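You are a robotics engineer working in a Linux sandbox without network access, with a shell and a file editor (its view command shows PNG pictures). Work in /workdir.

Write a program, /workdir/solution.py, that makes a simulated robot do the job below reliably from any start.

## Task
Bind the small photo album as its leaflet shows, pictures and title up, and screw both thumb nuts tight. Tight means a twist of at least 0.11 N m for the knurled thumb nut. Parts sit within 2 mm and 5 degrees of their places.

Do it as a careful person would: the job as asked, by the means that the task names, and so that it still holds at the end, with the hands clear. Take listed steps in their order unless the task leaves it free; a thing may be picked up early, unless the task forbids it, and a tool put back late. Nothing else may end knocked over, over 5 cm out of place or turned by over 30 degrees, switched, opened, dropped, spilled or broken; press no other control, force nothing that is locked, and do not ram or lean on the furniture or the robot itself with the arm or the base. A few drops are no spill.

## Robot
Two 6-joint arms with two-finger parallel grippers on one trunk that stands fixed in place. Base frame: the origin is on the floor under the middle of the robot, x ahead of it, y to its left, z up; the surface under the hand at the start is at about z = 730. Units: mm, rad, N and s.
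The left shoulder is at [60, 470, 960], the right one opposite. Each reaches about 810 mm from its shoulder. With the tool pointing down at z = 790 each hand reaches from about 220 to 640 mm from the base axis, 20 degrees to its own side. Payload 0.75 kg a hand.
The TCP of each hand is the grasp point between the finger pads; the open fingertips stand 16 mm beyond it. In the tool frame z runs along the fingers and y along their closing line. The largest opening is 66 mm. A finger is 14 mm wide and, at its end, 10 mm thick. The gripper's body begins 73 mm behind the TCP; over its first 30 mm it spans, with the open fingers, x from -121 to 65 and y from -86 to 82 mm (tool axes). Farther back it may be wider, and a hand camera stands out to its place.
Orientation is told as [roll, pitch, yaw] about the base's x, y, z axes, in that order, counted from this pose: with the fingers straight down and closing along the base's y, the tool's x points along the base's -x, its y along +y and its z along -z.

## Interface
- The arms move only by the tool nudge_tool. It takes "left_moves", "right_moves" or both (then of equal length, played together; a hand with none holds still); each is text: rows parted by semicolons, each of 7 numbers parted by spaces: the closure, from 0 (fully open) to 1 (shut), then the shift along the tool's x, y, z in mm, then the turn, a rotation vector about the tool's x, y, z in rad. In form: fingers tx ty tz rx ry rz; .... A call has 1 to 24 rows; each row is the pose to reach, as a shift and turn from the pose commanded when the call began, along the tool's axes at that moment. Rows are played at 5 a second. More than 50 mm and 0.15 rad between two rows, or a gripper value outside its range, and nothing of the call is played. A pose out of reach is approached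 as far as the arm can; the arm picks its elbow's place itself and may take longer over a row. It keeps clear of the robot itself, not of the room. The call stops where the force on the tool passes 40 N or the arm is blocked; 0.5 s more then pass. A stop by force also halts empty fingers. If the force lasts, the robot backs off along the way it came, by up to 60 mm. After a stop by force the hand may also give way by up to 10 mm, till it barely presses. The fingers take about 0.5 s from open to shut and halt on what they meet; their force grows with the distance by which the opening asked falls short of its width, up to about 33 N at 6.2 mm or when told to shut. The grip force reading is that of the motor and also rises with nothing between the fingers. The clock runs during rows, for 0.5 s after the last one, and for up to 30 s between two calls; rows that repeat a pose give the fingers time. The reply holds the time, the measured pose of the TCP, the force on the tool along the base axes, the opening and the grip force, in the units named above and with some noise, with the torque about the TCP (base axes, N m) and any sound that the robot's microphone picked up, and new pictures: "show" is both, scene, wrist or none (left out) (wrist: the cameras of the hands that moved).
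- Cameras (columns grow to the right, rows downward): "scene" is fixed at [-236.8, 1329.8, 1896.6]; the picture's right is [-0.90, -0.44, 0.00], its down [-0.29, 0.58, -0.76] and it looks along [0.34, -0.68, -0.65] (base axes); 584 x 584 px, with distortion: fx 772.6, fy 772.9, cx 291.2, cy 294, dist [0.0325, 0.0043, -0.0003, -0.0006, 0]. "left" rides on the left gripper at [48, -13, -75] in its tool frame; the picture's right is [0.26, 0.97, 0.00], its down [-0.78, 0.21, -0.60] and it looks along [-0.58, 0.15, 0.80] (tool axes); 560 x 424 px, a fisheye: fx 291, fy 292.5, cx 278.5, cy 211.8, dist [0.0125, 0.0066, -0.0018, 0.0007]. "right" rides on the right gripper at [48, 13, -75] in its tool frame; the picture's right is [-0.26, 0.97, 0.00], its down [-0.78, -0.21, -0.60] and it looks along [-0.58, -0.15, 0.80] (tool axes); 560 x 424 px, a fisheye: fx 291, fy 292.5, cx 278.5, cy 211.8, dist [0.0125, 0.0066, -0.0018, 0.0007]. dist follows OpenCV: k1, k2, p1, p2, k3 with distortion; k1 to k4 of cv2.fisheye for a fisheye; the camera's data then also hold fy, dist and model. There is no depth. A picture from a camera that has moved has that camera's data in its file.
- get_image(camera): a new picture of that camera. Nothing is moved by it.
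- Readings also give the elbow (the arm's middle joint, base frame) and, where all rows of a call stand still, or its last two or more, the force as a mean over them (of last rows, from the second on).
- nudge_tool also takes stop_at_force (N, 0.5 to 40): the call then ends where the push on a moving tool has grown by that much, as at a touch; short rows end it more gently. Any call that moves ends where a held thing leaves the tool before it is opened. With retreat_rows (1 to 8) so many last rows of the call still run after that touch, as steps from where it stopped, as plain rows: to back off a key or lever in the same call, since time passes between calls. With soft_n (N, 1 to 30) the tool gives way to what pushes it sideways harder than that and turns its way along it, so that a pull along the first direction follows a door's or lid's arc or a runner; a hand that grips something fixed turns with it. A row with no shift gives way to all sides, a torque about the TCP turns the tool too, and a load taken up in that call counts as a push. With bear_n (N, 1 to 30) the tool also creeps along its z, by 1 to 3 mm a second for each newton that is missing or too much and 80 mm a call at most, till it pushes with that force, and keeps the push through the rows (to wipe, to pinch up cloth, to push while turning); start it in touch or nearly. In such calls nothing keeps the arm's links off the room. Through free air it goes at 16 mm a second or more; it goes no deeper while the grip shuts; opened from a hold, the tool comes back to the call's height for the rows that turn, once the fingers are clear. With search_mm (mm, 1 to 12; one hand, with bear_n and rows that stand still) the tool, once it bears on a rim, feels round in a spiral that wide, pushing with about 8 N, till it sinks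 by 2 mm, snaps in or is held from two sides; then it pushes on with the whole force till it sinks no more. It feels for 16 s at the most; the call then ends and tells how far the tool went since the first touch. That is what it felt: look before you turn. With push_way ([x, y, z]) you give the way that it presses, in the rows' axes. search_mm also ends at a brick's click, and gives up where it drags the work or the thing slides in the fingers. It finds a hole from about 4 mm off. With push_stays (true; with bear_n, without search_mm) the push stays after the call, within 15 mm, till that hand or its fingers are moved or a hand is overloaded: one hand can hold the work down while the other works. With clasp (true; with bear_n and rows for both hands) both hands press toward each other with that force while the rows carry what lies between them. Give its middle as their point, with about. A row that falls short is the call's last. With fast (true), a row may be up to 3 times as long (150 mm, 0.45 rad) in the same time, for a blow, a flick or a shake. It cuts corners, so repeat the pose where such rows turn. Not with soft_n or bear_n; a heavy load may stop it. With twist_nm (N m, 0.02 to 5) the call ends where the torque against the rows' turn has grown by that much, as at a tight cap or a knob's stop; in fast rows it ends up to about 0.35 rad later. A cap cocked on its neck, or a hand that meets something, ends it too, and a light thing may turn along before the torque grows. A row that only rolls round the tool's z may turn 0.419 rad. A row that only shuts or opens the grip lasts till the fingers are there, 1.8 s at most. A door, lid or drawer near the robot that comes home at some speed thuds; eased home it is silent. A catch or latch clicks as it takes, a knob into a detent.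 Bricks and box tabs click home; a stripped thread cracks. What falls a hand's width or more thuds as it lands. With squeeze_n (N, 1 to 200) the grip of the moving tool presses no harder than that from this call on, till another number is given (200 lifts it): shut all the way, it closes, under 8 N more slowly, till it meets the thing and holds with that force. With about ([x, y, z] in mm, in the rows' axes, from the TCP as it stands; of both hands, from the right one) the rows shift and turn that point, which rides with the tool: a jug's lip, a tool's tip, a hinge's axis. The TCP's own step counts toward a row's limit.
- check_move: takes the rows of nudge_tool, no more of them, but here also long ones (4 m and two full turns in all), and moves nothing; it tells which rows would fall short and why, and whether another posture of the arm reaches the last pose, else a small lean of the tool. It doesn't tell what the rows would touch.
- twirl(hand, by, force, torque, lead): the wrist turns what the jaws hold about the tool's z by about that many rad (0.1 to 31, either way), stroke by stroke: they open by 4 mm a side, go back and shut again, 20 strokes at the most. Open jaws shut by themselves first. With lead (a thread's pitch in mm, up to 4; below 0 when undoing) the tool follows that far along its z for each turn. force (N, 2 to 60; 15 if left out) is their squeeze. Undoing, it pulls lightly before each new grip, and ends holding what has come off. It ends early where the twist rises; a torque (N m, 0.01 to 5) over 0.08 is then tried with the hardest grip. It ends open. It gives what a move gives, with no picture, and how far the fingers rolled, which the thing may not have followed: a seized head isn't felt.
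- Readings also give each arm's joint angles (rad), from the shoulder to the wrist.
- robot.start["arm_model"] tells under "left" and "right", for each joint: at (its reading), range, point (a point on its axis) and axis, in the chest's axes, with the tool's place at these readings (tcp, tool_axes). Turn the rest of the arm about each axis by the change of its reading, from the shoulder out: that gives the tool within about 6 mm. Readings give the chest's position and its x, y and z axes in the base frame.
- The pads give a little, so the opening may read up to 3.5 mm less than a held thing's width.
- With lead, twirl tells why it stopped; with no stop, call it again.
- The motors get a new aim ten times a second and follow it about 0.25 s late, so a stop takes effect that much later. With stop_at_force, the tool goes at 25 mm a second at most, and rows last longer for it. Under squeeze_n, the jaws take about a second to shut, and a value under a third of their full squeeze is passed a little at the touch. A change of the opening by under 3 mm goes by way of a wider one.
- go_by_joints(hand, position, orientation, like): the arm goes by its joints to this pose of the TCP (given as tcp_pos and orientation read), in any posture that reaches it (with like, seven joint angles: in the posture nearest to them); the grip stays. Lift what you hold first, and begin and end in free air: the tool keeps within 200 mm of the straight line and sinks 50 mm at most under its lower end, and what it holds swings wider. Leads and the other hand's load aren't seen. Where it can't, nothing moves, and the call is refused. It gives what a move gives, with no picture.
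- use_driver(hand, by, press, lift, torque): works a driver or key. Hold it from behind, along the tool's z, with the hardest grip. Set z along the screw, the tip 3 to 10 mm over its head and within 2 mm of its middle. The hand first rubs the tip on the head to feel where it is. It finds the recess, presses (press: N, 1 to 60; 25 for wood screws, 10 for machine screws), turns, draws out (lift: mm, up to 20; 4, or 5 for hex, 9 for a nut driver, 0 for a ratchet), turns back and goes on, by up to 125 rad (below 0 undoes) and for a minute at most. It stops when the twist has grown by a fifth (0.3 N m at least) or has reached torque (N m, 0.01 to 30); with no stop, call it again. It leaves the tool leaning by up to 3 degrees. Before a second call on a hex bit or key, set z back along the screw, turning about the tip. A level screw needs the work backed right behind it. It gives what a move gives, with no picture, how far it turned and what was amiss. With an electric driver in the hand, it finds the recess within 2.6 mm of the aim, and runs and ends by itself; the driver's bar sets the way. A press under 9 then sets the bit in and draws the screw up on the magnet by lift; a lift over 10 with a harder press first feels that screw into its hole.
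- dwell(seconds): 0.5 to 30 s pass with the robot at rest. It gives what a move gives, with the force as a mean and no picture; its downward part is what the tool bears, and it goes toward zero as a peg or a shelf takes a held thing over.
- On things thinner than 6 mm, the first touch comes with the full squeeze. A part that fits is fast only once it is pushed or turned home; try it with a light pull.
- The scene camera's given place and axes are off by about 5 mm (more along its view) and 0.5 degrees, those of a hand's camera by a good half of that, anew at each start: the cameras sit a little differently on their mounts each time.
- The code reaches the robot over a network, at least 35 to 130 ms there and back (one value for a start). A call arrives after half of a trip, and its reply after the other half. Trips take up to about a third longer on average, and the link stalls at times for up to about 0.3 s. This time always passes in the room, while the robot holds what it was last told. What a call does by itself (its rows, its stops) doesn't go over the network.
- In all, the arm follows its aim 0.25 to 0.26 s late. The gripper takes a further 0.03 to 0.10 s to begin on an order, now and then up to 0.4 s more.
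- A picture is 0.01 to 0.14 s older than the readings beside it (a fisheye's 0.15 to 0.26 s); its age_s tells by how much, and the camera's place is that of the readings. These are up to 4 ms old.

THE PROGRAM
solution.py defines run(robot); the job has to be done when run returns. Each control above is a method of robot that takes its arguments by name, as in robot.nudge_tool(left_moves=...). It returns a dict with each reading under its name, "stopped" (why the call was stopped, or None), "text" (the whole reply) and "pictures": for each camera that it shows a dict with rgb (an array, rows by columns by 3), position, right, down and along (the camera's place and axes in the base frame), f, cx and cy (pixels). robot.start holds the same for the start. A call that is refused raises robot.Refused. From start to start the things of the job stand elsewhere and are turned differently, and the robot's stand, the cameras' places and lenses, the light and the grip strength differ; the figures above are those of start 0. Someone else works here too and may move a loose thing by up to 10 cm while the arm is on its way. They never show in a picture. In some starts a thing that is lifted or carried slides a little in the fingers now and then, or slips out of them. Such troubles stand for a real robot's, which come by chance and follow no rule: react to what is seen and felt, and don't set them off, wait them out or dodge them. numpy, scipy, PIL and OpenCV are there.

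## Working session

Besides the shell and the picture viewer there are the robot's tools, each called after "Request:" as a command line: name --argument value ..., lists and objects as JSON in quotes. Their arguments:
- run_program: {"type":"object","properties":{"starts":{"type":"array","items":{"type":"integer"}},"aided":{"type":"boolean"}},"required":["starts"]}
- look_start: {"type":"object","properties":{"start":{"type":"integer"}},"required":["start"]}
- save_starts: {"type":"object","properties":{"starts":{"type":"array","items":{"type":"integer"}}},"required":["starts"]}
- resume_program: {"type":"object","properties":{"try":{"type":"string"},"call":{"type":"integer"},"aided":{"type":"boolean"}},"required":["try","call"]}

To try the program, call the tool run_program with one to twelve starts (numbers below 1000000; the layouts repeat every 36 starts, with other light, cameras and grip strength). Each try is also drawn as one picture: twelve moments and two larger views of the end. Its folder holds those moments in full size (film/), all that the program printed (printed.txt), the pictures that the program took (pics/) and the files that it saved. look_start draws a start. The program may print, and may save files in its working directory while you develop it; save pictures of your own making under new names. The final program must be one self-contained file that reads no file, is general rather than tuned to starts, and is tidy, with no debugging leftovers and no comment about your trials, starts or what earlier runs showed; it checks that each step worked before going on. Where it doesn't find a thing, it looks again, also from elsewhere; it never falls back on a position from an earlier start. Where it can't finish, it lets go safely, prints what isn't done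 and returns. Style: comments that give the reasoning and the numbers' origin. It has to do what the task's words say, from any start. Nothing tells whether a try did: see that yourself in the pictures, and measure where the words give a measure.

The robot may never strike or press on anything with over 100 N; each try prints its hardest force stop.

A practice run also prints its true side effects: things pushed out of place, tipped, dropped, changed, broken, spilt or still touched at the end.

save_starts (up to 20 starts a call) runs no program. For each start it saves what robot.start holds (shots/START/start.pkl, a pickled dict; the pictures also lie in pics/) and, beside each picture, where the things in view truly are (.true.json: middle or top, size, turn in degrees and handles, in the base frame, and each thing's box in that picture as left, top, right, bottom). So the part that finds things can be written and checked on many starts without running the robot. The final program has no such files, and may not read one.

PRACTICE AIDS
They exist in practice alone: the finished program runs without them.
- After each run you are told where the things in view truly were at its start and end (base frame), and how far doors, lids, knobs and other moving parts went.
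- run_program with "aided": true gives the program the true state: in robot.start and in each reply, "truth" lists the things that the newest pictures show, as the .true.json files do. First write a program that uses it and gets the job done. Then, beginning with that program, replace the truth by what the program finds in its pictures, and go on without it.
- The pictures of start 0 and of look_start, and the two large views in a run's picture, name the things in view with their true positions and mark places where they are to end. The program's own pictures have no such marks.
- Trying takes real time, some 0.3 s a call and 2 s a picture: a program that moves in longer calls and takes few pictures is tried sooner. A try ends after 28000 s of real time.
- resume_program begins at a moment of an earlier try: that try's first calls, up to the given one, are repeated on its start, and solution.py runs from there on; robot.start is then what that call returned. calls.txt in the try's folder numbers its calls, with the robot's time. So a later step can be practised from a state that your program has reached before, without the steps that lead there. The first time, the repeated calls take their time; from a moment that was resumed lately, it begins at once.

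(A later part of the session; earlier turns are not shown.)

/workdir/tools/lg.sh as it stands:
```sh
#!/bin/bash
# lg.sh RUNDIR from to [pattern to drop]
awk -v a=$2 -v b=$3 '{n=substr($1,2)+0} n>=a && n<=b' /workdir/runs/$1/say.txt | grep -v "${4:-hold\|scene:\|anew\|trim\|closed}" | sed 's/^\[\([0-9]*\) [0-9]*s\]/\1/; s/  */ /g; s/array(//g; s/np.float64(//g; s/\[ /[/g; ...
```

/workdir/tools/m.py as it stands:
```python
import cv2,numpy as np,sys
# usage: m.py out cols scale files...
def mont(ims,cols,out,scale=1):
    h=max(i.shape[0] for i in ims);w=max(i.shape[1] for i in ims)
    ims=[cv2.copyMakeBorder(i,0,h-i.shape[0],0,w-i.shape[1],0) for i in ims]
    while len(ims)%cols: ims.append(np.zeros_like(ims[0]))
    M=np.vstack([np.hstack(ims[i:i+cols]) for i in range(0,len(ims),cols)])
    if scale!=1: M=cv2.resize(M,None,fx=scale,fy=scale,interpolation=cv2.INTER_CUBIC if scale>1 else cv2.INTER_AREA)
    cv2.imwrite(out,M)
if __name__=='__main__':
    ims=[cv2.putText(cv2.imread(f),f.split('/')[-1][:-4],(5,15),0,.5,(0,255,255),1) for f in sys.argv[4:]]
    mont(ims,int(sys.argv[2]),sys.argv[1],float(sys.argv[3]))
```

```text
truly, at the end (base frame, mm): blue album page middle [285.0, 100.0, 750.0], turned -90.0 degrees; album spacer middle [306.0, 100.0, 766.0], turned -90.0 degrees; orange album page middle [285.0, 99.0, 755.0], turned -90.0 degrees; album spacer middle [306.0, 99.0, 761.0], turned -90.0 degrees; yellow album page middle [285.0, 100.0, 760.0], turned -90.0 degrees; album spacer middle [306.0, 100.0, 756.0], turned 90.0 degrees; green album page middle [284.0, 100.0, 765.0], turned -90.0 degrees; album spacer middle [306.0, 100.0, 751.0], turned -90.0 degrees; album front cover middle [285.0, 100.0, 770.0], turned -90.0 degrees; knurled thumb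 nut middle [306.0, 159.0, 778.0], turned 98.0 degrees; knurled thumb nut middle [306.0, 39.0, 778.0], turned -46.0 degrees; pink mailer right inner wall middle [320.0, 518.0, 731.0], turned to 0.0 degrees (shut 90.0, open 0.0); pink mailer right wall top middle [320.0, 548.0, 731.0], turned to -0.0 degrees (shut 90.0, open 0.0); pink mailer right outer wall middle [320.0, 579.0, 732.0], turned to -0.0 degrees (shut 90.0, open 0.0); pink mailer right back ear middle [395.0, 589.0, 732.0], turned to 0.0 degrees (shut 90.0, open 0.0); spacer rest middle [312.0, 385.0, 738.0], turned -3.0 degrees
truly, parts that move: pink mailer right inner wall turns from 90 (shut) to 0 (open) degrees: 0 at the start, 0 to 0 on the way, 0 at the end; pink mailer right wall top turns from 90 (shut) to 0 (open) degrees: 0 at the start, 0 to 0 on the way, -0 at the end; pink mailer right outer wall turns from 90 (shut) to 0 (open) degrees: -0 at the start, -0 to -0 on the way, -0 at the end; pink mailer right back ear turns from 90 (shut) to 0 (open) degrees: 0 at the start, 0 to 0 on the way, 0 at the end; pink mailer right front ear turns from 90 (shut) to 0 (open) degrees: -0 at the start, -0 to -0 on the way, -0 at the end; pink mailer right lid wing turns from 90 (shut) to 0 (open) degrees: 0 at the start, 0 to 0 on the way, 0 at the end
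setbacks 0 calls 860 cpu 95
The album is bound.

start 6: the program ran to its end; ended at 1386 s after 791 calls; force stops 0; side effects: none; picture: runs/026_start6/film.png
truly, at the start (base frame, mm): blue album page middle [469.0, 52.0, 747.0], turned 179.0 degrees; album spacer middle [274.0, 178.0, 739.0], turned 97.0 degrees; orange album page middle [532.0, -200.0, 748.0], turned 2.0 degrees; album spacer middle [421.0, 325.0, 747.0], turned 114.0 degrees; yellow album page middle [363.0, 323.0, 751.0], turned 63.0 degrees; album spacer middle [318.0, 369.0, 747.0], turned -63.0 degrees; green album page middle [529.0, -111.0, 748.0], turned 2.0 degrees; album spacer middle [588.0, 208.0, 740.0], turned -101.0 degrees; album front cover middle [527.0, -22.0, 748.0], turned 2.0 degrees; knurled thumb nut middle [271.0, 61.0, 737.0], turned -149.0 degrees; knurled thumb nut middle [381.0, -139.0, 737.0], turned -104.0 degrees; album back cover middle [335.0, 0.0, 762.0], turned -90.0 degrees; spacer rest middle [388.0, 296.0, 738.0], turned 25.0 degrees; page rest middle [527.0, -22.0, 738.0], turned -88.0 degrees; pink mailer right inner wall middle [369.0, 418.0, 731.0], turned to -0.0 degrees (shut 90.0, open 0.0); pink mailer right wall top middle [369.0, 448.0, 731.0], turned to -0.0 degrees (shut 90.0, open 0.0)
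truly, at the end (base frame, mm): blue album page middle [335.0, 0.0, 750.0], turned -91.0 degrees; album spacer middle [357.0, 0.0, 751.0], turned -91.0 degrees; orange album page middle [335.0, 0.0, 755.0], turned -91.0 degrees; album spacer middle [356.0, 1.0, 761.0], turned -90.0 degrees; yellow album page middle [335.0, 1.0, 760.0], turned -91.0 degrees; album spacer middle [356.0, 1.0, 766.0], turned 90.0 degrees; green album page middle [335.0, 1.0, 765.0], turned -90.0 degrees; album spacer middle [357.0, 0.0, 756.0], turned -91.0 degrees; album front cover middle [335.0, 1.0, 770.0], turned -90.0 degrees; knurled thumb nut middle [357.0, 60.0, 778.0], turned 84.0 degrees; knurled thumb nut middle [356.0, -60.0, 778.0], turned 129.0 degrees; pink mailer right front ear middle [294.0, 489.0, 731.0], turned to -0.0 degrees (shut 90.0, open 0.0); pink mailer right outer wall middle [369.0, 479.0, 731.0], turned to -0.0 degrees (shut 90.0, open 0.0); pink mailer right wall top middle [369.0, 448.0, 731.0], turned to -0.0 degrees (shut 90.0, open 0.0); pink mailer right inner wall middle [369.0, 418.0, 731.0], turned to -0.0 degrees (shut 90.0, open 0.0); pink mailer middle [369.0, 595.0, 731.0], turned -90.0 degrees
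truly, parts that move: pink mailer right inner wall turns from 90 (shut) to 0 (open) degrees: -0 at the start, -0 to -0 on the way, -0 at the end; pink mailer right wall top turns from 90 (shut) to 0 (open) degrees: -0 at the start, -0 to -0 on the way, -0 at the end; pink mailer right front ear turns from 90 (shut) to 0 (open) degrees: -0 at the start, -0 to -0 on the way, -0 at the end; pink mailer right outer wall turns from 90 (shut) to 0 (open) degrees: -0 at the start, -0 to -0 on the way, -0 at the end; pink mailer right back ear turns from 90 (shut) to 0 (open) degrees: 0 at the start, 0 to 0 on the way, 0 at the end; pink mailer right lid wing turns from 90 (shut) to 0 (open) degrees: 0 at the start, 0 to 0 on the way, 0 at the end; pink mailer front wall turns from 90 (shut) to 0 (open) degrees: 0 at the start, 0 to 0 on the way, 0 at the end
setbacks 0 calls 787 cpu 79
The album is bound.

start 7: the program ran to its end; ended at 1452 s after 805 calls; force stops 0; side effects: none; picture: runs/026_start7/film.png
truly, at the start (base frame, mm): blue album page middle [290.0, 292.0, 748.0], turned 74.0 degrees; album spacer middle [233.0, 368.0, 747.0], turned -86.0 degrees; orange album page middle [470.0, -68.0, 748.0], turned 0.0 degrees; album spacer middle [200.0, 303.0, 731.0], turned -88.0 degrees; yellow album page middle [415.0, 371.0, 747.0], turned 101.0 degrees; album spacer middle [384.0, 467.0, 731.0], turned -171.0 degrees; green album page middle [470.0, 21.0, 748.0], turned 0.0 degrees; album spacer middle [364.0, 360.0, 754.0], turned -94.0 degrees; album front cover middle [533.0, 159.0, 743.0], turned -87.0 degrees; knurled thumb nut middle [382.0, 154.0, 737.0], turned -94.0 degrees; knurled thumb nut middle [333.0, -96.0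, 737.0], turned 109.0 degrees; spacer rest middle [298.0, 355.0, 738.0], turned 0.0 degrees; album back cover middle [285.0, 100.0, 762.0], turned -90.0 degrees; pink mailer right inner wall middle [320.0, 518.0, 731.0], turned to -0.0 degrees (shut 90.0, open 0.0); pink mailer right wall top middle [320.0, 548.0, 731.0], turned to -0.0 degrees (shut 90.0, open 0.0); pink mailer right outer wall middle [320.0, 579.0, 731.0], turned to -0.0 degrees (shut 90.0, open 0.0)
truly, at the end (base frame, mm): blue album page middle [285.0, 100.0, 750.0], turned -90.0 degrees; album spacer middle [307.0, 100.0, 756.0], turned 90.0 degrees; orange album page middle [286.0, 100.0, 755.0], turned -90.0 degrees; album spacer middle [307.0, 100.0, 761.0], turned -90.0 degrees; yellow album page middle [285.0, 100.0, 760.0], turned -90.0 degrees; green album page middle [285.0, 100.0, 765.0], turned -90.0 degrees; album spacer middle [307.0, 100.0, 766.0], turned -90.0 degrees; album front cover middle [285.0, 100.0, 770.0], turned -90.0 degrees; knurled thumb nut middle [307.0, 40.0, 778.0], turned 135.0 degrees; knurled thumb nut middle [307.0, 160.0, 778.0], turned -23.0 degrees; pink mailer right inner wall middle [320.0, 518.0, 731.0], turned to -0.0 degrees (shut 90.0, open 0.0); pink mailer right wall top middle [320.0, 548.0, 731.0], turned to -0.0 degrees (shut 90.0, open 0.0); pink mailer right outer wall middle [320.0, 579.0, 731.0], turned to -0.0 degrees (shut 90.0, open 0.0); pink mailer right back ear middle [395.0, 589.0, 731.0], turned to 0.0 degrees (shut 90.0, open 0.0); pink mailer right front ear middle [244.0, 589.0, 731.0], turned to -0.0 degrees (shut 90.0, open 0.0); spacer rest middle [307.0, 358.0, 738.0], turned 2.0 degrees
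truly, parts that move: pink mailer right inner wall turns from 90 (shut) to 0 (open) degrees: -0 at the start, -0 to -0 on the way, -0 at the end; pink mailer right wall top turns from 90 (shut) to 0 (open) degrees: -0 at the start, -0 to -0 on the way, -0 at the end; pink mailer right outer wall turns from 90 (shut) to 0 (open) degrees: -0 at the start, -0 to -0 on the way, -0 at the end; pink mailer right back ear turns from 90 (shut) to 0 (open) degrees: 0 at the start, 0 to 0 on the way, 0 at the end; pink mailer right lid wing turns from 90 (shut) to 0 (open) degrees: 0 at the start, 0 to 0 on the way, 0 at the end; pink mailer right front ear turns from 90 (shut) to 0 (open) degrees: -0 at the start, -0 to -0 on the way, -0 at the end
setbacks 1 calls 801 cpu 94
The album is bound.

start 8: the program ran to its end; ended at 1113 s after 558 calls; force stops 0; side effects: none; picture: runs/026_start8/film.png
truly, at the start (base frame, mm): blue album page middle [436.0, 129.0, 748.0], turned 179.0 degrees; album spacer middle [197.0, 321.0, 731.0], turned 78.0 degrees; orange album page middle [485.0, -172.0, 748.0], turned 2.0 degrees; album spacer middle [265.0, 226.0, 744.0], turned -92.0 degrees; yellow album page middle [450.0, 314.0, 742.0], turned -174.0 degrees; album spacer middle [472.0, 195.0, 747.0], turned 176.0 degrees; green album page middle [482.0, -83.0, 748.0], turned 2.0 degrees; album spacer middle [356.0, 288.0, 747.0], turned -95.0 degrees; album front cover middle [479.0, 5.0, 748.0], turned 2.0 degrees; knurled thumb nut middle [231.0, -129.0, 737.0], turned 14.0 degrees; knurled thumb nut middle [344.0, -139.0, 737.0], turned -111.0 degrees; album back cover middle [285.0, 0.0, 762.0], turned -90.0 degrees; spacer rest middle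 [290.0, 293.0, 738.0], turned -5.0 degrees; page rest middle [479.0, 5.0, 738.0], turned -88.0 degrees; pink mailer right inner wall middle [320.0, 418.0, 731.0], turned to -0.0 degrees (shut 90.0, open 0.0)
truly, at the end (base frame, mm): blue album page middle [285.0, -1.0, 750.0], turned -90.0 degrees; album spacer middle [197.0, 321.0, 731.0], turned 78.0 degrees; orange album page middle [285.0, 0.0, 755.0], turned -90.0 degrees; album spacer middle [307.0, 0.0, 761.0], turned -90.0 degrees; yellow album page middle [285.0, -1.0, 760.0], turned -90.0 degrees; album spacer middle [306.0, 0.0, 751.0], turned -90.0 degrees; green album page middle [285.0, 0.0, 765.0], turned -90.0 degrees; album spacer middle [306.0, 0.0, 756.0], turned 90.0 degrees; album front cover middle [497.0, 7.0, 748.0], turned -3.0 degrees; knurled thumb nut middle [231.0, -129.0, 737.0], turned 14.0 degrees; knurled thumb nut middle [344.0, -139.0, 737.0], turned -111.0 degrees; pink mailer right outer wall middle [320.0, 479.0, 731.0], turned to -0.0 degrees (shut 90.0, open 0.0); pink mailer right wall top middle [320.0, 448.0, 731.0], turned to -0.0 degrees (shut 90.0, open 0.0); pink mailer right back ear middle [395.0, 489.0, 731.0], turned to 0.0 degrees (shut 90.0, open 0.0); pink mailer right front ear middle [244.0, 489.0, 731.0], turned to -0.0 degrees (shut 90.0, open 0.0); pink mailer right inner wall middle [320.0, 418.0, 731.0], turned to -0.0 degrees (shut 90.0, open 0.0)
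truly, parts that move: pink mailer right inner wall turns from 90 (shut) to 0 (open) degrees: -0 at the start, -0 to -0 on the way, -0 at the end; pink mailer right wall top turns from 90 (shut) to 0 (open) degrees: -0 at the start, -0 to -0 on the way, -0 at the end; pink mailer right outer wall turns from 90 (shut) to 0 (open) degrees: -0 at the start, -0 to -0 on the way, -0 at the end; pink mailer right front ear turns from 90 (shut) to 0 (open) degrees: -0 at the start, -0 to -0 on the way, -0 at the end; pink mailer right back ear turns from 90 (shut) to 0 (open) degrees: 0 at the start, 0 to 0 on the way, 0 at the end; pink mailer right lid wing turns from 90 (shut) to 0 (open) degrees: 0 at the start, 0 to 0 on the way, 0 at the end; pink mailer back wall turns from 90 (shut) to 0 (open) degrees: -0 at the start, -0 to -0 on the way, -0 at the end
setbacks 0 calls 555 cpu 114
Not done: the spacer isn't on the posts; the front cover isn't on the posts; a thumb nut isn't tight; a thumb nut isn't tight.

start 9: the program ran to its end; ended at 1907 s after 972 calls; force stops 2, the hardest at 40 N; side effects: none; picture: runs/026_start9/film.png
truly, at the start (base frame, mm): blue album page middle [425.0, 438.0, 735.0], turned -58.0 degrees; album spacer middle [209.0, 403.0, 747.0], turned -66.0 degrees; orange album page middle [496.0, -137.0, 748.0], turned 3.0 degrees; album spacer middle [299.0, 314.0, 747.0], turned 61.0 degrees; yellow album page middle [272.0, 361.0, 751.0], turned 145.0 degrees; album spacer middle [463.0, 405.0, 731.0], turned -142.0 degrees; green album page middle [474.0, 159.0, 748.0], turned 13.0 degrees; album spacer middle [378.0, 429.0, 731.0], turned -165.0 degrees; album front cover middle [486.0, 40.0, 748.0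], turned 3.0 degrees; knurled thumb nut middle [269.0, -125.0, 737.0], turned 76.0 degrees; knurled thumb nut middle [243.0, 167.0, 737.0], turned 27.0 degrees; album back cover middle [285.0, 50.0, 762.0], turned -90.0 degrees; spacer rest middle [298.0, 343.0, 738.0], turned 9.0 degrees; page rest middle [486.0, 40.0, 738.0], turned -87.0 degrees; pink mailer right inner wall middle [320.0, 468.0, 731.0], turned to 0.0 degrees (shut 90.0, open 0.0); pink mailer right wall top middle [320.0, 498.0, 731.0], turned to 0.0 degrees (shut 90.0, open 0.0)
truly, at the end (base frame, mm): blue album page middle [285.0, 50.0, 750.0], turned -90.0 degrees; album spacer middle [307.0, 50.0, 766.0], turned -90.0 degrees; orange album page middle [285.0, 50.0, 755.0], turned -90.0 degrees; album spacer middle [307.0, 50.0, 756.0], turned -90.0 degrees; yellow album page middle [285.0, 50.0, 760.0], turned -90.0 degrees; green album page middle [286.0, 50.0, 765.0], turned -90.0 degrees; album front cover middle [285.0, 50.0, 770.0], turned -90.0 degrees; knurled thumb nut middle [307.0, -10.0, 778.0], turned -45.0 degrees; knurled thumb nut middle [307.0, 110.0, 778.0], turned -95.0 degrees; pink mailer right wall top middle [319.0, 498.0, 731.0], turned to 0.0 degrees (shut 90.0, open 0.0); pink mailer right inner wall middle [319.0, 468.0, 731.0], turned to 0.0 degrees (shut 90.0, open 0.0); pink mailer right outer wall middle [319.0, 529.0, 732.0], turned to -0.0 degrees (shut 90.0, open 0.0); pink mailer right back ear middle [395.0, 539.0, 731.0], turned to -0.0 degrees (shut 90.0, open 0.0); pink mailer right front ear middle [244.0, 539.0, 732.0], turned to -0.0 degrees (shut 90.0, open 0.0); pink mailer middle [319.0, 645.0, 732.0], turned -90.0 degrees; pink mailer right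 lid wing middle [471.0, 548.0, 732.0], turned to 0.0 degrees (shut 90.0, open 0.0)
truly, parts that move: pink mailer right inner wall turns from 90 (shut) to 0 (open) degrees: 0 at the start, 0 to 0 on the way, 0 at the end; pink mailer right wall top turns from 90 (shut) to 0 (open) degrees: 0 at the start, 0 to 0 on the way, 0 at the end; pink mailer right back ear turns from 90 (shut) to 0 (open) degrees: 0 at the start, 0 to 0 on the way, -0 at the end; pink mailer right outer wall turns from 90 (shut) to 0 (open) degrees: -0 at the start, -0 to -0 on the way, -0 at the end; pink mailer right front ear turns from 90 (shut) to 0 (open) degrees: -0 at the start, -0 to -0 on the way, -0 at the end; pink mailer right lid wing turns from 90 (shut) to 0 (open) degrees: 0 at the start, 0 to 0 on the way, 0 at the end
setbacks 4 calls 968 cpu 140
The album is bound.

start 12: the program ran to its end; ended at 1456 s after 799 calls; force stops 1, the hardest at 40 N; side effects: none; picture: runs/026_start12/film.png
truly, at the start (base frame, mm): blue album page middle [410.0, 336.0, 746.0], turned 77.0 degrees; album spacer middle [432.0, 327.0, 743.0], turned 66.0 degrees; orange album page middle [477.0, -202.0, 746.0], turned 22.0 degrees; album spacer middle [543.0, 293.0, 740.0], turned -171.0 degrees; yellow album page middle [583.0, 254.0, 745.0], turned -56.0 degrees; album spacer middle [299.0, 340.0, 731.0], turned 80.0 degrees; green album page middle [562.0, -95.0, 748.0], turned -7.0 degrees; album spacer middle [381.0, 201.0, 747.0], turned -81.0 degrees; album front cover middle [528.0, 26.0, 748.0], turned 15.0 degrees; knurled thumb nut middle [419.0, -134.0, 737.0], turned -35.0 degrees; knurled thumb nut middle [630.0, -210.0, 737.0],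 turned -57.0 degrees; album back cover middle [385.0, 0.0, 762.0], turned -90.0 degrees; spacer rest middle [384.0, 241.0, 738.0], turned -2.0 degrees; page rest middle [546.0, -12.0, 738.0], turned -92.0 degrees; pink mailer right inner wall middle [413.0, 403.0, 731.0], turned to 0.0 degrees (shut 90.0, open 0.0); pink mailer right wall top middle [414.0, 433.0, 731.0], turned to 0.0 degrees (shut 90.0, open 0.0)
truly, at the end (base frame, mm): blue album page middle [385.0, 0.0, 750.0], turned -90.0 degrees; album spacer middle [407.0, 0.0, 761.0], turned 90.0 degrees; orange album page middle [385.0, 0.0, 755.0], turned -90.0 degrees; album spacer middle [406.0, 0.0, 766.0], turned 90.0 degrees; yellow album page middle [385.0, 0.0, 760.0], turned -90.0 degrees; album spacer middle [407.0, 0.0, 756.0], turned -90.0 degrees; green album page middle [385.0, 0.0, 765.0], turned -90.0 degrees; album spacer middle [407.0, 0.0, 751.0], turned 90.0 degrees; album front cover middle [385.0, 0.0, 770.0], turned -90.0 degrees; knurled thumb nut middle [406.0, -60.0, 778.0], turned -152.0 degrees; knurled thumb nut middle [407.0, 60.0, 778.0], turned -84.0 degrees; pink mailer right front ear middle [341.0, 477.0, 731.0], turned to -0.0 degrees (shut 90.0, open 0.0); pink mailer front wall middle [344.0, 583.0, 731.0], turned to -0.0 degrees (shut 90.0, open 0.0); pink mailer right outer wall middle [416.0, 464.0, 731.0], turned to -0.0 degrees (shut 90.0, open 0.0); pink mailer right wall top middle [414.0, 433.0, 731.0], turned to -0.0 degrees (shut 90.0, open 0.0); pink mailer middle [421.0, 579.0, 731.0], turned -92.0 degrees
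truly, parts that move: pink mailer right inner wall turns from 90 (shut) to 0 (open) degrees: 0 at the start, 0 to 0 on the way, 0 at the end; pink mailer right wall top turns from 90 (shut) to 0 (open) degrees: 0 at the start, 0 to 0 on the way, -0 at the end; pink mailer right front ear turns from 90 (shut) to 0 (open) degrees: -0 at the start, -0 to -0 on the way, -0 at the end; pink mailer right outer wall turns from 90 (shut) to 0 (open) degrees: -0 at the start, -0 to -0 on the way, -0 at the end; pink mailer right back ear turns from 90 (shut) to 0 (open) degrees: -0 at the start, -0 to -0 on the way, -0 at the end; pink mailer right lid wing turns from 90 (shut) to 0 (open) degrees: 0 at the start, 0 to 0 on the way, -0 at the end; pink mailer front wall turns from 90 (shut) to 0 (open) degrees: -0 at the start, -0 to -0 on the way, -0 at the end
setbacks 1 calls 795 cpu 76
The album is bound.

start 13: the program ran to its end; ended at 1309 s after 715 calls; force stops 0; side effects: none; picture: runs/026_start13/film.png
truly, at the start (base frame, mm): blue album page middle [391.0, 183.0, 751.0], turned 97.0 degrees; album spacer middle [270.0, 230.0, 747.0], turned 97.0 degrees; orange album page middle [546.0, -228.0, 748.0], turned -3.0 degrees; album spacer middle [330.0, 215.0, 747.0], turned -79.0 degrees; yellow album page middle [281.0, 162.0, 751.0], turned 97.0 degrees; album spacer middle [373.0, 223.0, 748.0], turned -79.0 degrees; green album page middle [550.0, -139.0, 748.0], turned -3.0 degrees; album spacer middle [442.0, 324.0, 731.0], turned -179.0 degrees; album front cover middle [558.0, 162.0, 748.0], turned 128.0 degrees; knurled thumb nut middle [264.0, -42.0, 737.0], turned 35.0 degrees; knurled thumb nut middle [421.0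, -160.0, 737.0], turned -77.0 degrees; spacer rest middle [351.0, 219.0, 738.0], turned 11.0 degrees; album back cover middle [335.0, -50.0, 762.0], turned -90.0 degrees; pink mailer right inner wall middle [370.0, 368.0, 731.0], turned to -0.0 degrees (shut 90.0, open 0.0); pink mailer right wall top middle [370.0, 398.0, 731.0], turned to -0.0 degrees (shut 90.0, open 0.0); page rest middle [553.0, -50.0, 738.0], turned -93.0 degrees
truly, at the end (base frame, mm): blue album page middle [335.0, -50.0, 750.0], turned -90.0 degrees; album spacer middle [357.0, -50.0, 766.0], turned -90.0 degrees; orange album page middle [335.0, -50.0, 755.0], turned -90.0 degrees; album spacer middle [357.0, -50.0, 761.0], turned 90.0 degrees; yellow album page middle [335.0, -50.0, 760.0], turned -90.0 degrees; album spacer middle [357.0, -50.0, 751.0], turned 90.0 degrees; green album page middle [335.0, -50.0, 765.0], turned -90.0 degrees; album spacer middle [357.0, -50.0, 756.0], turned -90.0 degrees; album front cover middle [336.0, -49.0, 770.0], turned -90.0 degrees; knurled thumb nut middle [357.0, 10.0, 778.0], turned -85.0 degrees; knurled thumb nut middle [356.0, -110.0, 778.0], turned 160.0 degrees; pink mailer middle [370.0, 545.0, 731.0], turned -90.0 degrees; pink mailer front wall middle [293.0, 545.0, 731.0], turned to 0.0 degrees (shut 90.0, open 0.0); pink mailer right front ear middle [294.0, 439.0, 731.0], turned to -0.0 degrees (shut 90.0, open 0.0); pink mailer right outer wall middle [370.0, 429.0, 731.0], turned to -0.0 degrees (shut 90.0, open 0.0); pink mailer right wall top middle [370.0, 398.0, 731.0], turned to -0.0 degrees (shut 90.0, open 0.0)
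truly, parts that move: pink mailer right inner wall turns from 90 (shut) to 0 (open) degrees: -0 at the start, -0 to -0 on the way, -0 at the end; pink mailer right wall top turns from 90 (shut) to 0 (open) degrees: -0 at the start, -0 to -0 on the way, -0 at the end; pink mailer right front ear turns from 90 (shut) to 0 (open) degrees: -0 at the start, -0 to -0 on the way, -0 at the end; pink mailer right outer wall turns from 90 (shut) to 0 (open) degrees: -0 at the start, -0 to -0 on the way, -0 at the end; pink mailer right back ear turns from 90 (shut) to 0 (open) degrees: 0 at the start, 0 to 0 on the way, 0 at the end; pink mailer right lid wing turns from 90 (shut) to 0 (open) degrees: 0 at the start, 0 to 0 on the way, 0 at the end; pink mailer back wall turns from 90 (shut) to 0 (open) degrees: -0 at the start, -0 to -0 on the way, -0 at the end; pink mailer front wall turns from 90 (shut) to 0 (open) degrees: 0 at the start, 0 to 0 on the way, 0 at the end
setbacks 0 calls 710 cpu 79
The album is bound.

start 14: the program ran to its end; ended at 1604 s after 875 calls; force stops 1, the hardest at 40 N; side effects: none; picture: runs/026_start14/film.png
truly, at the start (base frame, mm): blue album page middle [555.0, 135.0, 748.0], turned 7.0 degrees; album spacer middle [366.0, 459.0, 743.0], turned 50.0 degrees; orange album page middle [589.0, -130.0, 748.0], turned 7.0 degrees; album spacer middle [340.0, 362.0, 747.0], turned 49.0 degrees; yellow album page middle [524.0, 334.0, 748.0], turned 121.0 degrees; album spacer middle [417.0, 354.0, 747.0], turned -104.0 degrees; green album page middle [578.0, -42.0, 748.0], turned 7.0 degrees; album spacer middle [548.0, 374.0, 731.0], turned -147.0 degrees; album front cover middle [566.0, 47.0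, 748.0], turned 7.0 degrees; knurled thumb nut middle [444.0, -94.0, 737.0], turned 109.0 degrees; knurled thumb nut middle [316.0, 18.0, 737.0], turned -102.0 degrees; album back cover middle [385.0, 50.0, 762.0], turned -90.0 degrees; spacer rest middle [396.0, 360.0, 738.0], turned -14.0 degrees; pink mailer right inner wall middle [419.0, 468.0, 731.0], turned to 0.0 degrees (shut 90.0, open 0.0); page rest middle [566.0, 47.0, 738.0], turned -83.0 degrees; pink mailer right wall top middle [419.0, 498.0, 731.0], turned to 0.0 degrees (shut 90.0, open 0.0)
truly, at the end (base frame, mm): blue album page middle [385.0, 49.0, 750.0], turned -90.0 degrees; album spacer middle [407.0, 50.0, 766.0], turned 90.0 degrees; orange album page middle [385.0, 49.0, 755.0], turned -90.0 degrees; album spacer middle [407.0, 49.0, 756.0], turned 90.0 degrees; yellow album page middle [385.0, 50.0, 760.0], turned -90.0 degrees; album spacer middle [407.0, 49.0, 751.0], turned 90.0 degrees; green album page middle [385.0, 50.0, 765.0], turned -90.0 degrees; album spacer middle [407.0, 50.0, 761.0], turned 90.0 degrees; album front cover middle [385.0, 50.0, 770.0], turned -90.0 degrees; knurled thumb nut middle [406.0, -10.0, 778.0], turned 43.0 degrees; knurled thumb nut middle [407.0, 110.0, 778.0], turned 123.0 degrees; pink mailer right front ear middle [344.0, 539.0, 731.0], turned to -0.0 degrees (shut 90.0, open 0.0); pink mailer right wall top middle [419.0, 498.0, 731.0], turned to 0.0 degrees (shut 90.0, open 0.0); pink mailer right outer wall middle [419.0, 529.0, 731.0], turned to -0.0 degrees (shut 90.0, open 0.0); pink mailer right inner wall middle [419.0, 468.0, 731.0], turned to 0.0 degrees (shut 90.0, open 0.0); pink mailer front wall middle [343.0, 645.0, 731.0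], turned to 0.0 degrees (shut 90.0, open 0.0)
truly, parts that move: pink mailer right inner wall turns from 90 (shut) to 0 (open) degrees: 0 at the start, 0 to 0 on the way, 0 at the end; pink mailer right wall top turns from 90 (shut) to 0 (open) degrees: 0 at the start, 0 to 0 on the way, 0 at the end; pink mailer right front ear turns from 90 (shut) to 0 (open) degrees: -0 at the start, -0 to -0 on the way, -0 at the end; pink mailer right outer wall turns from 90 (shut) to 0 (open) degrees: -0 at the start, -0 to -0 on the way, -0 at the end; pink mailer right back ear turns from 90 (shut) to 0 (open) degrees: 0 at the start, 0 to 0 on the way, 0 at the end; pink mailer front wall turns from 90 (shut) to 0 (open) degrees: 0 at the start, 0 to 0 on the way, 0 at the end; pink mailer right lid wing turns from 90 (shut) to 0 (open) degrees: 0 at the start, 0 to 0 on the way, 0 at the end
setbacks 1 calls 870 cpu 90
The album is bound.

start 15: the program ran to its end; ended at 606 s after 252 calls; force stops 0; side effects: none; picture: runs/026_start15/film.png
truly, at the start (base frame, mm): blue album page middle [304.0, 341.0, 751.0], turned 73.0 degrees; album spacer middle [384.0, 374.0, 747.0], turned 107.0 degrees; orange album page middle [567.0, -123.0, 748.0], turned 7.0 degrees; album spacer middle [319.0, 345.0, 747.0], turned -81.0 degrees; yellow album page middle [489.0, 338.0, 744.0], turned 28.0 degrees; album spacer middle [261.0, 363.0, 747.0], turned -65.0 degrees; green album page middle [557.0, -35.0, 748.0], turned 7.0 degrees; album spacer middle [531.0, 343.0, 731.0], turned -178.0 degrees; album front cover middle [546.0, 53.0, 748.0], turned 7.0 degrees; knurled thumb nut middle [275.0, 200.0, 737.0], turned 88.0 degrees;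 knurled thumb nut middle [277.0, 9.0, 737.0], turned -129.0 degrees; album back cover middle [335.0, 50.0, 762.0], turned -90.0 degrees; spacer rest middle [340.0, 349.0, 738.0], turned 9.0 degrees; page rest middle [546.0, 53.0, 738.0], turned -83.0 degrees; pink mailer right inner wall middle [370.0, 468.0, 731.0], turned to -0.0 degrees (shut 90.0, open 0.0); pink mailer right wall top middle [370.0, 498.0, 731.0], turned to -0.0 degrees (shut 90.0, open 0.0)
truly, at the end (base frame, mm): blue album page middle [495.0, 187.0, 748.0], turned 36.0 degrees; album spacer middle [383.0, 374.0, 747.0], turned 107.0 degrees; orange album page middle [567.0, -123.0, 748.0], turned 7.0 degrees; album spacer middle [318.0, 346.0, 747.0], turned -82.0 degrees; yellow album page middle [489.0, 338.0, 744.0], turned 28.0 degrees; album spacer middle [255.0, 362.0, 743.0], turned -63.0 degrees; green album page middle [557.0, -35.0, 748.0], turned 7.0 degrees; album spacer middle [531.0, 343.0, 731.0], turned -178.0 degrees; album front cover middle [546.0, 53.0, 748.0], turned 7.0 degrees; knurled thumb nut middle [275.0, 200.0, 737.0], turned 88.0 degrees; knurled thumb nut middle [277.0, 9.0, 737.0], turned -129.0 degrees; pink mailer right wall top middle [370.0, 498.0, 731.0], turned to -0.0 degrees (shut 90.0, open 0.0); pink mailer right outer wall middle [370.0, 529.0, 731.0], turned to -0.0 degrees (shut 90.0, open 0.0); pink mailer right inner wall middle [370.0, 468.0, 731.0], turned to -0.0 degrees (shut 90.0, open 0.0); pink mailer right front ear middle [294.0, 539.0, 731.0], turned to -0.0 degrees (shut 90.0, open 0.0); pink mailer right back ear middle [445.0, 539.0, 731.0], turned to 0.0 degrees (shut 90.0, open 0.0)
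truly, parts that move: pink mailer right inner wall turns from 90 (shut) to 0 (open) degrees: -0 at the start, -0 to -0 on the way, -0 at the end; pink mailer right wall top turns from 90 (shut) to 0 (open) degrees: -0 at the start, -0 to -0 on the way, -0 at the end; pink mailer right front ear turns from 90 (shut) to 0 (open) degrees: -0 at the start, -0 to -0 on the way, -0 at the end; pink mailer right outer wall turns from 90 (shut) to 0 (open) degrees: -0 at the start, -0 to -0 on the way, -0 at the end; pink mailer right back ear turns from 90 (shut) to 0 (open) degrees: 0 at the start, 0 to 0 on the way, 0 at the end; pink mailer right lid wing turns from 90 (shut) to 0 (open) degrees: 0 at the start, 0 to 0 on the way, 0 at the end; pink mailer back wall turns from 90 (shut) to 0 (open) degrees: -0 at the start, -0 to -0 on the way, -0 at the end
setbacks 1 calls 249 cpu 95
The last setback was that the left hand was stopped in row 16 (left hand): the held thing left the tool; the commanded pose is now the measured one.
Not done: the blue page isn't on the posts; the spacer isn't on the posts; the orange page isn't on the posts; the spacer isn't on the posts; the yellow page isn't on the posts; the spacer isn't on the posts; the green page isn't on the posts; the spacer isn't on the posts; the front cover isn't on the posts; a thumb nut isn't tight; a thumb nut isn't tight.
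```

```bash
cd /workdir; grep -H "SETBACK\| ! " runs/026_*/say.txt | sed 's/runs.026_//; s/.say.txt//; s/; the commanded.*//; s/(the readings.*//' | grep -v "torque grew" | cut -c1-220; echo; W=260 tools/lg.sh 026_start15 0 999 'trim'
```

```text
start12:[186 43s]    ! nudge_tool stopped in row 1 (left hand): the force on the tool passed its limit at 40 N 
start12:[186 43s] SETBACK the left hand was stopped in row 1 (left hand): the force on the tool passed its limit at 40 N 
start14:[315 54s]    ! nudge_tool stopped in row 1 (left hand): the force on the tool passed its limit at 40 N 
start14:[315 54s] SETBACK the left hand was stopped in row 1 (left hand): the force on the tool passed its limit at 40 N 
start15:[72 35s]    ! nudge_tool stopped in row 16 (left hand): the held thing left the tool
start15:[72 35s] SETBACK the left hand was stopped in row 16 (left hand): the held thing left the tool
start4:[389 66s]    ! nudge_tool stopped in row 1 (left hand): the force on the tool passed its limit at 40 N 
start4:[389 66s] SETBACK the left hand was stopped in row 1 (left hand): the force on the tool passed its limit at 40 N 
start7:[271 62s] SETBACK the left hand can't reach [496. 272. 770.]
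start9:[132 53s]    ! nudge_tool stopped in row 1 (left hand): the force on the tool passed its limit at 40 N 
start9:[132 53s] SETBACK the left hand was stopped in row 1 (left hand): the force on the tool passed its limit at 40 N 
start9:[211 59s]    ! nudge_tool stopped in row 5 (right hand): the held thing left the tool
start9:[211 59s] SETBACK the right hand was stopped in row 5 (right hand): the held thing left the tool
start9:[582 119s]    ! nudge_tool stopped in row 6 (left hand): the force on the tool passed its limit at 40 N 
start9:[582 119s] SETBACK the left hand was stopped in row 6 (left hand): the force on the tool passed its limit at 40 N 
start9:[586 120s]    ! nudge_tool stopped in row 24 (left hand): the held thing left the tool
start9:[586 120s] SETBACK the left hand was stopped in row 24 (left hand): the held thing left the tool

16 calibrated 21 misfit [1.71 3.38 11.15] [320.6 35. 744. 0. 0.1 -92.5]
42 calibrated 52 misfit [2.1 6.8 14.59] [340. 50.6 744.3 0. 0. -89.8]
54 calibrated 63 misfit [2.7 5.48 13.68] [340.5 51.6 743.7 0. 0.1 -89.6]
54 scene: blu [307, 343, 749, -1, 0, 74] n530; spa [386, 376, 748, 14, 0, 107] n293; spa [265, 362, 749, -2, 0, 116] n164; ora [574, -121, 744, 0, 0, 7] n430; yel [492, 341, 743, -1, 5, 28] n335; gre [564, -32, 744, 1, 0, 7] n478; fro [553, 57, 746, -1, 0, 7] 
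56 PLAN Grasp blue page left cost 2.7 at [307.2 342.7 749.1 -0.9 -0.3 73.7] n530 off 45 tilt 5 ask -0 lift 0.0 direct
62 anew Grasp blue page left cost 2.6 at [308.2 342.7 749.4 -0.5 -0.2 73.6] n311 off 45 tilt 5 ask -0 lift 0.0 direct
67 down [-0.5 0.1 -1.6 0. 0.2 -0.8]
68 closed 56.7 [-0.1 -1.2 -1.2 0.4 0.3 -1.2]
70 hold [-1.1 -0.4 6. 5.3 -5.6 -0.6] n146 0.81 56.7
70 rider? spacer up 0 0.00 down 5 0.05
70 lay down [540.2 186.9 746. 0. -0. -24.]
72 ! nudge_tool stopped in row 16 (left hand): the held thing left the tool
72 SETBACK the left hand was stopped in row 16 (left hand): the held thing left the tool
81 scene: spa [321, 347, 746, -2, 0, 99] n175; spa [386, 376, 748, 16, 1, 107] n158; ora [574, -121, 744, 0, 0, 7] n430; yel [492, 341, 742, 1, 5, 28] n363; gre [564, -32, 744, 11, 0, 6] n478; fro [552, 55, 747, 3, 0, 6] n498; thu [280, 202, 730, 0, 1, 0] n56;
81 search for blue page
122 scene: spa [323, 349, 747, -1, 0, 99] n234; spa [388, 378, 749, 16, 0, 107] n221; ora [574, -121, 744, 0, 0, 7] n404; yel [492, 341, 743, 1, 5, 28] n246; gre [563, -32, 744, 2, 0, 7] n537; fro [554, 58, 743, 0, 0, 7] n576; thu [284, 11, 729, 1, -7, 0] n95;
122 search for blue page
165 scene: spa [321, 348, 747, -1, 0, 99] n311; spa [386, 376, 746, 16, 0, 107] n253; ora [574, -120, 745, 1, 0, 7] n427; yel [492, 341, 742, 1, 5, 28] n426; gre [564, -41, 744, -17, 1, -172] n247; fro [552, 57, 747, 1, 0, 7] n397; thu [279, 201, 730, 0, 2, 0]
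165 search for blue page
206 scene: spa [322, 350, 746, -1, 0, 98] n230; spa [388, 378, 748, 16, 0, 107] n191; ora [574, -121, 744, 0, 0, 7] n469; yel [493, 344, 741, 2, 5, 28] n188; gre [563, -32, 745, 0, 0, 7] n497; fro [554, 57, 744, -1, 0, 7] n503; thu [272, 220, 716, 0, -1, 0] n1
206 search for blue page
249 scene: spa [321, 348, 746, 0, 0, 99] n314; spa [386, 377, 748, 16, 0, 107] n280; spa [259, 364, 735, 22, 8, 117] n171; ora [570, -113, 749, 16, 1, 6] n92; yel [492, 341, 742, 1, 5, 28] n362; gre [565, -43, 746, -10, 1, -172] n236; fro [552, 58, 748, 2, 1, 
```

```bash
cd /workdir && W=420 tools/lg.sh 026_start8 0 60 'trim'; W=420 tools/lg.sh 026_start8 370 999 'trim\|hold'
```

```text
37 calibrated 51 misfit [2.64 5.45 15.05] [284.9 -0.7 744. 0. 0. -90.4]
374 over [0.3 -0.3 3.2 -0.3 -0.1 -0.]
376 in [1.3 -0.3 -10.7 -0.2 -0.2 0.1] [-10.98 -10.53] lift 0.0
384 PLACED green page ([0. , -0.2, -1.3, 0.4, -0.1, -0.2]), 304, 0.79))
384 DONE green page
384 search for spacer
427 scene: spa [200, 322, 729, -8, 0, 78] n220; fro [498, 5, 746, 0, 1, -3] n476; thu [344, -140, 729, 3, -2, 0] n88; thu [232, -128, 729, 3, -4, 0] n108 | rests [[500, 4, 87], [288, 292, 174]]
427 search for spacer
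470 scene: spa [199, 322, 729, -6, 0, 78] n229; fro [497, 6, 746, -2, 1, -2] n474; thu [344, -138, 730, 3, -1, 0] n118; thu [232, -129, 729, 2, -3, 0] n109 | rests [[500, 6, 87], [287, 291, 174]]
470 search for spacer
512 scene: spa [199, 322, 729, -4, 0, 78] n221; fro [498, 5, 746, 0, 1, -4] n494; thu [344, -140, 728, 5, -1, 0] n80; thu [232, -128, 728, 2, -3, 0] n115 | rests [[498, 5, 87], [287, 292, 174]]
512 search for spacer
555 scene: spa [199, 322, 728, -4, 0, 78] n234; fro [498, 6, 746, -2, 0, -3] n444; thu [231, -129, 729, 1, -2, 0] n101; thu [344, -138, 729, 5, -1, 0] n85 | rests [[501, 6, 87], [287, 292, 174]]
```

```bash
cd /workdir && cat tools/pc.py; python tools/pc.py 026_start15 4 0.7 60-82 && cp /tmp/a.png /tmp/b.png; python tools/pc.py 026_start8 3 0.8 385-410
```

```text
"""pc.py RUN cols scale n1 n2 ... (or a-b): montage of the pictures of these calls -> /tmp/a.png"""
import sys,pickle,glob,cv2
sys.path.insert(0,'/workdir/tools')
from m import mont
def files(run):
    d='/workdir/runs/'+run; ns=[]
    with open(d+'/calls.pkl','rb') as f:
        while True:
            try: n,_,_,r=pickle.load(f)
            except EOFError: break
            if n and r['pictures']: ns.append(n)
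    fs=sorted([x for x in glob.glob(d+'/pics/*.png') if int(x.split('/')[-1].split('_')[0])>0],key=lambda x:int(x.split('/')[-1].split('_')[0]))
    assert len(fs)==len(ns),(len(fs),len(ns))
    return dict(zip(ns,fs))
if __name__=='__main__':
    F=files(sys.argv[1]); want=[]
    for a in sys.argv[4:]:
        lo,hi=map(int,(a+'-'+a).split('-')[:2]); want+=[n for n in F if lo<=n<=hi]
    print(want)
    mont([cv2.putText(cv2.imread(F[n]),str(n),(5,20),0,.7,(0,255,255),2) for n in want],int(sys.argv[2]),'/tmp/a.png',float(sys.argv[3]))
[60, 62, 70, 77, 79, 81]
[388, 390, 392, 394, 396, 398, 400, 402, 405, 410]
```

View /tmp/b.png

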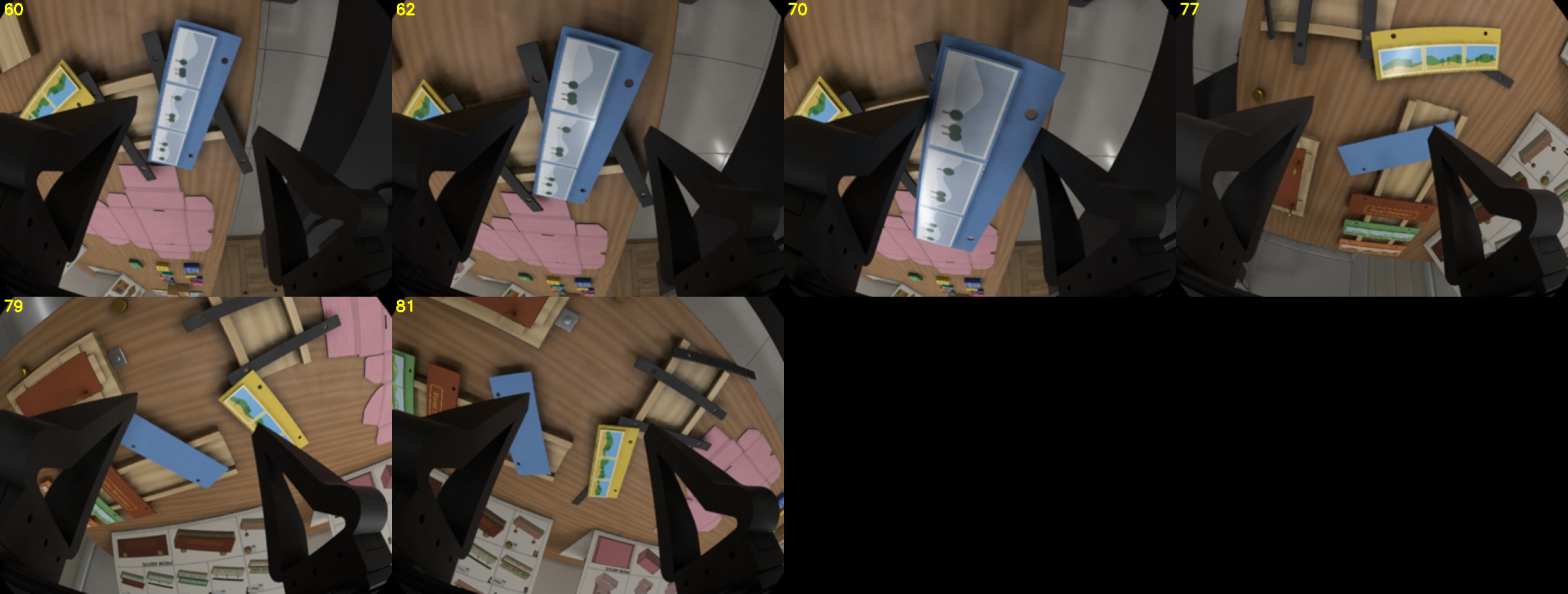

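```bash
cd /workdir && for x in "12 172 190" "14 300 320" "4 375 393" "9 118 136" "9 190 214" "9 560 590" "7 245 275"; do set -- $x; echo "== $1"; W=200 tools/lg.sh 026_start$1 $2 $3 'scene\|anew'; done
```

```text
== 12
184 trim 4 worst 0.83
185 down [-1. 1.7 -1.1 0.2 -0.3 0.4]
186 ! nudge_tool stopped in row 1 (left hand): the force on the tool passed its limit at 40 N 
186 SETBACK the left hand was stopped in row 1 (left hand): the force on the tool passed its limit at 40 N 
== 14
301 PLAN Grasp spacer left cost 0.0 at [544.9 377. 733.7 13.1 -0.9 34.5] n96 off 25 tilt -1 ask 13 lift 0.0 direct
313 trim 2 worst 0.49
314 down [0.6 0.1 -1. -0.1 0.7 0.6]
315 ! nudge_tool stopped in row 1 (left hand): the force on the tool passed its limit at 40 N 
315 SETBACK the left hand was stopped in row 1 (left hand): the force on the tool passed its limit at 40 N 
== 4
376 PLAN Grasp spacer left cost 4.9 at [253.3 312.3 731.2 -3.5 0.2 77.5] n64 off 25 tilt 40 ask -4 lift 1.4 
387 trim 1 worst 0.56
388 down [-1. 4.3 -2.2 0.3 0.1 1.6]
389 ! nudge_tool stopped in row 1 (left hand): the force on the tool passed its limit at 40 N 
389 SETBACK the left hand was stopped in row 1 (left hand): the force on the tool passed its limit at 40 N 
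== 9
130 trim 1 worst 0.08
131 down [-0.8 -0.3 -0.1 0.1 -0.1 0.3]
132 ! nudge_tool stopped in row 1 (left hand): the force on the tool passed its limit at 40 N 
132 SETBACK the left hand was stopped in row 1 (left hand): the force on the tool passed its limit at 40 N 
== 9
193 trim 3 worst 0.51
194 down [1.1 -1.8 -3.8 0.5 0.6 0.1]
195 closed 56.9 [0.9 -1.9 -3.5 0.5 0.6 -0.2]
197 hold [-0.2 0.1 -0.1 0.7 0.1 0.] n112 0.70 56.9
201 hold [-0. -0. -0. 0.2 0.1 -0.] n116 0.72 56.9
204 hold [0.1 -0. 0.1 -0. -0.1 -0.] n115 0.72 56.9
210 trim 6 worst 1.33
210 over [-1.3 -0. 1.2 0.1 0.6 0.1]
211 ! nudge_tool stopped in row 5 (right hand): the held thing left the tool
211 SETBACK the right hand was stopped in row 5 (right hand): the held thing left the tool
== 9
561 PLAN Grasp spacer left cost 6.9 at [198.6 397.1 737. 7.5 13. 137.4] n261 off -45 tilt -17 ask 7 lift 0.0 
572 trim 2 worst 0.86
573 down [1.2 -0.8 -0.4 0.7 0.5 -0.7]
574 closed 13.9 [0.5 -0.6 -0.1 0.6 0.3 -0.8]
576 hold [-0.8 -0.5 -2.7 -0. 4.6 -0.4] n40 0.72 13.9
576 lay down [334.8 335.8 746.1 0. -0. 114.]
580 hold [0.8 1.1 1. -0. 5.3 1.] n28 0.49 14.0
580 hold [-3.8 0.2 -17.5 -0.1 20.7 0.3] n62 0.71 14.0
582 ! nudge_tool stopped in row 6 (left hand): the force on the tool passed its limit at 40 N 
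582 SETBACK the left hand was stopped in row 6 (left hand): the force on the tool passed its limit at 40 N 
585 lay down [332.9 347.7 777.5 0. -0. -66.]
586 ! nudge_tool stopped in row 24 (left hand): the held thing left the tool
586 SETBACK the left hand was stopped in row 24 (left hand): the held thing left the tool
== 7
253 PLAN Grasp spacer left cost 5.8 at [220.4 354.7 739.5 23.3 7.8 132.3] n217 off -25 tilt -22 ask 23 lift 0.0 
263 trim 1 worst 0.50
264 down [0.8 0.3 1.6 0.2 0.1 -0.2]
265 closed 13.9 [1. 0.2 1.9 0.2 0.2 -0.1]
267 hold [-1.7 -0.1 -0.7 -0. 5.1 0.1] n54 0.62 13.8
267 lay down [473.5 259.5 746. 0. -0. -150.]
271 hold [0.1 0.1 -0.1 -0. 0.1 0.3] n13 0.15 13.6
271 hold [-3. 0. -8.8 -0.1 28.9 0.1] n50 0.52 13.6
271 SETBACK the left hand can't reach [496. 272. 770.]
274 lay down [324.7 354.1 797.4 0. -0. -73.5]
```

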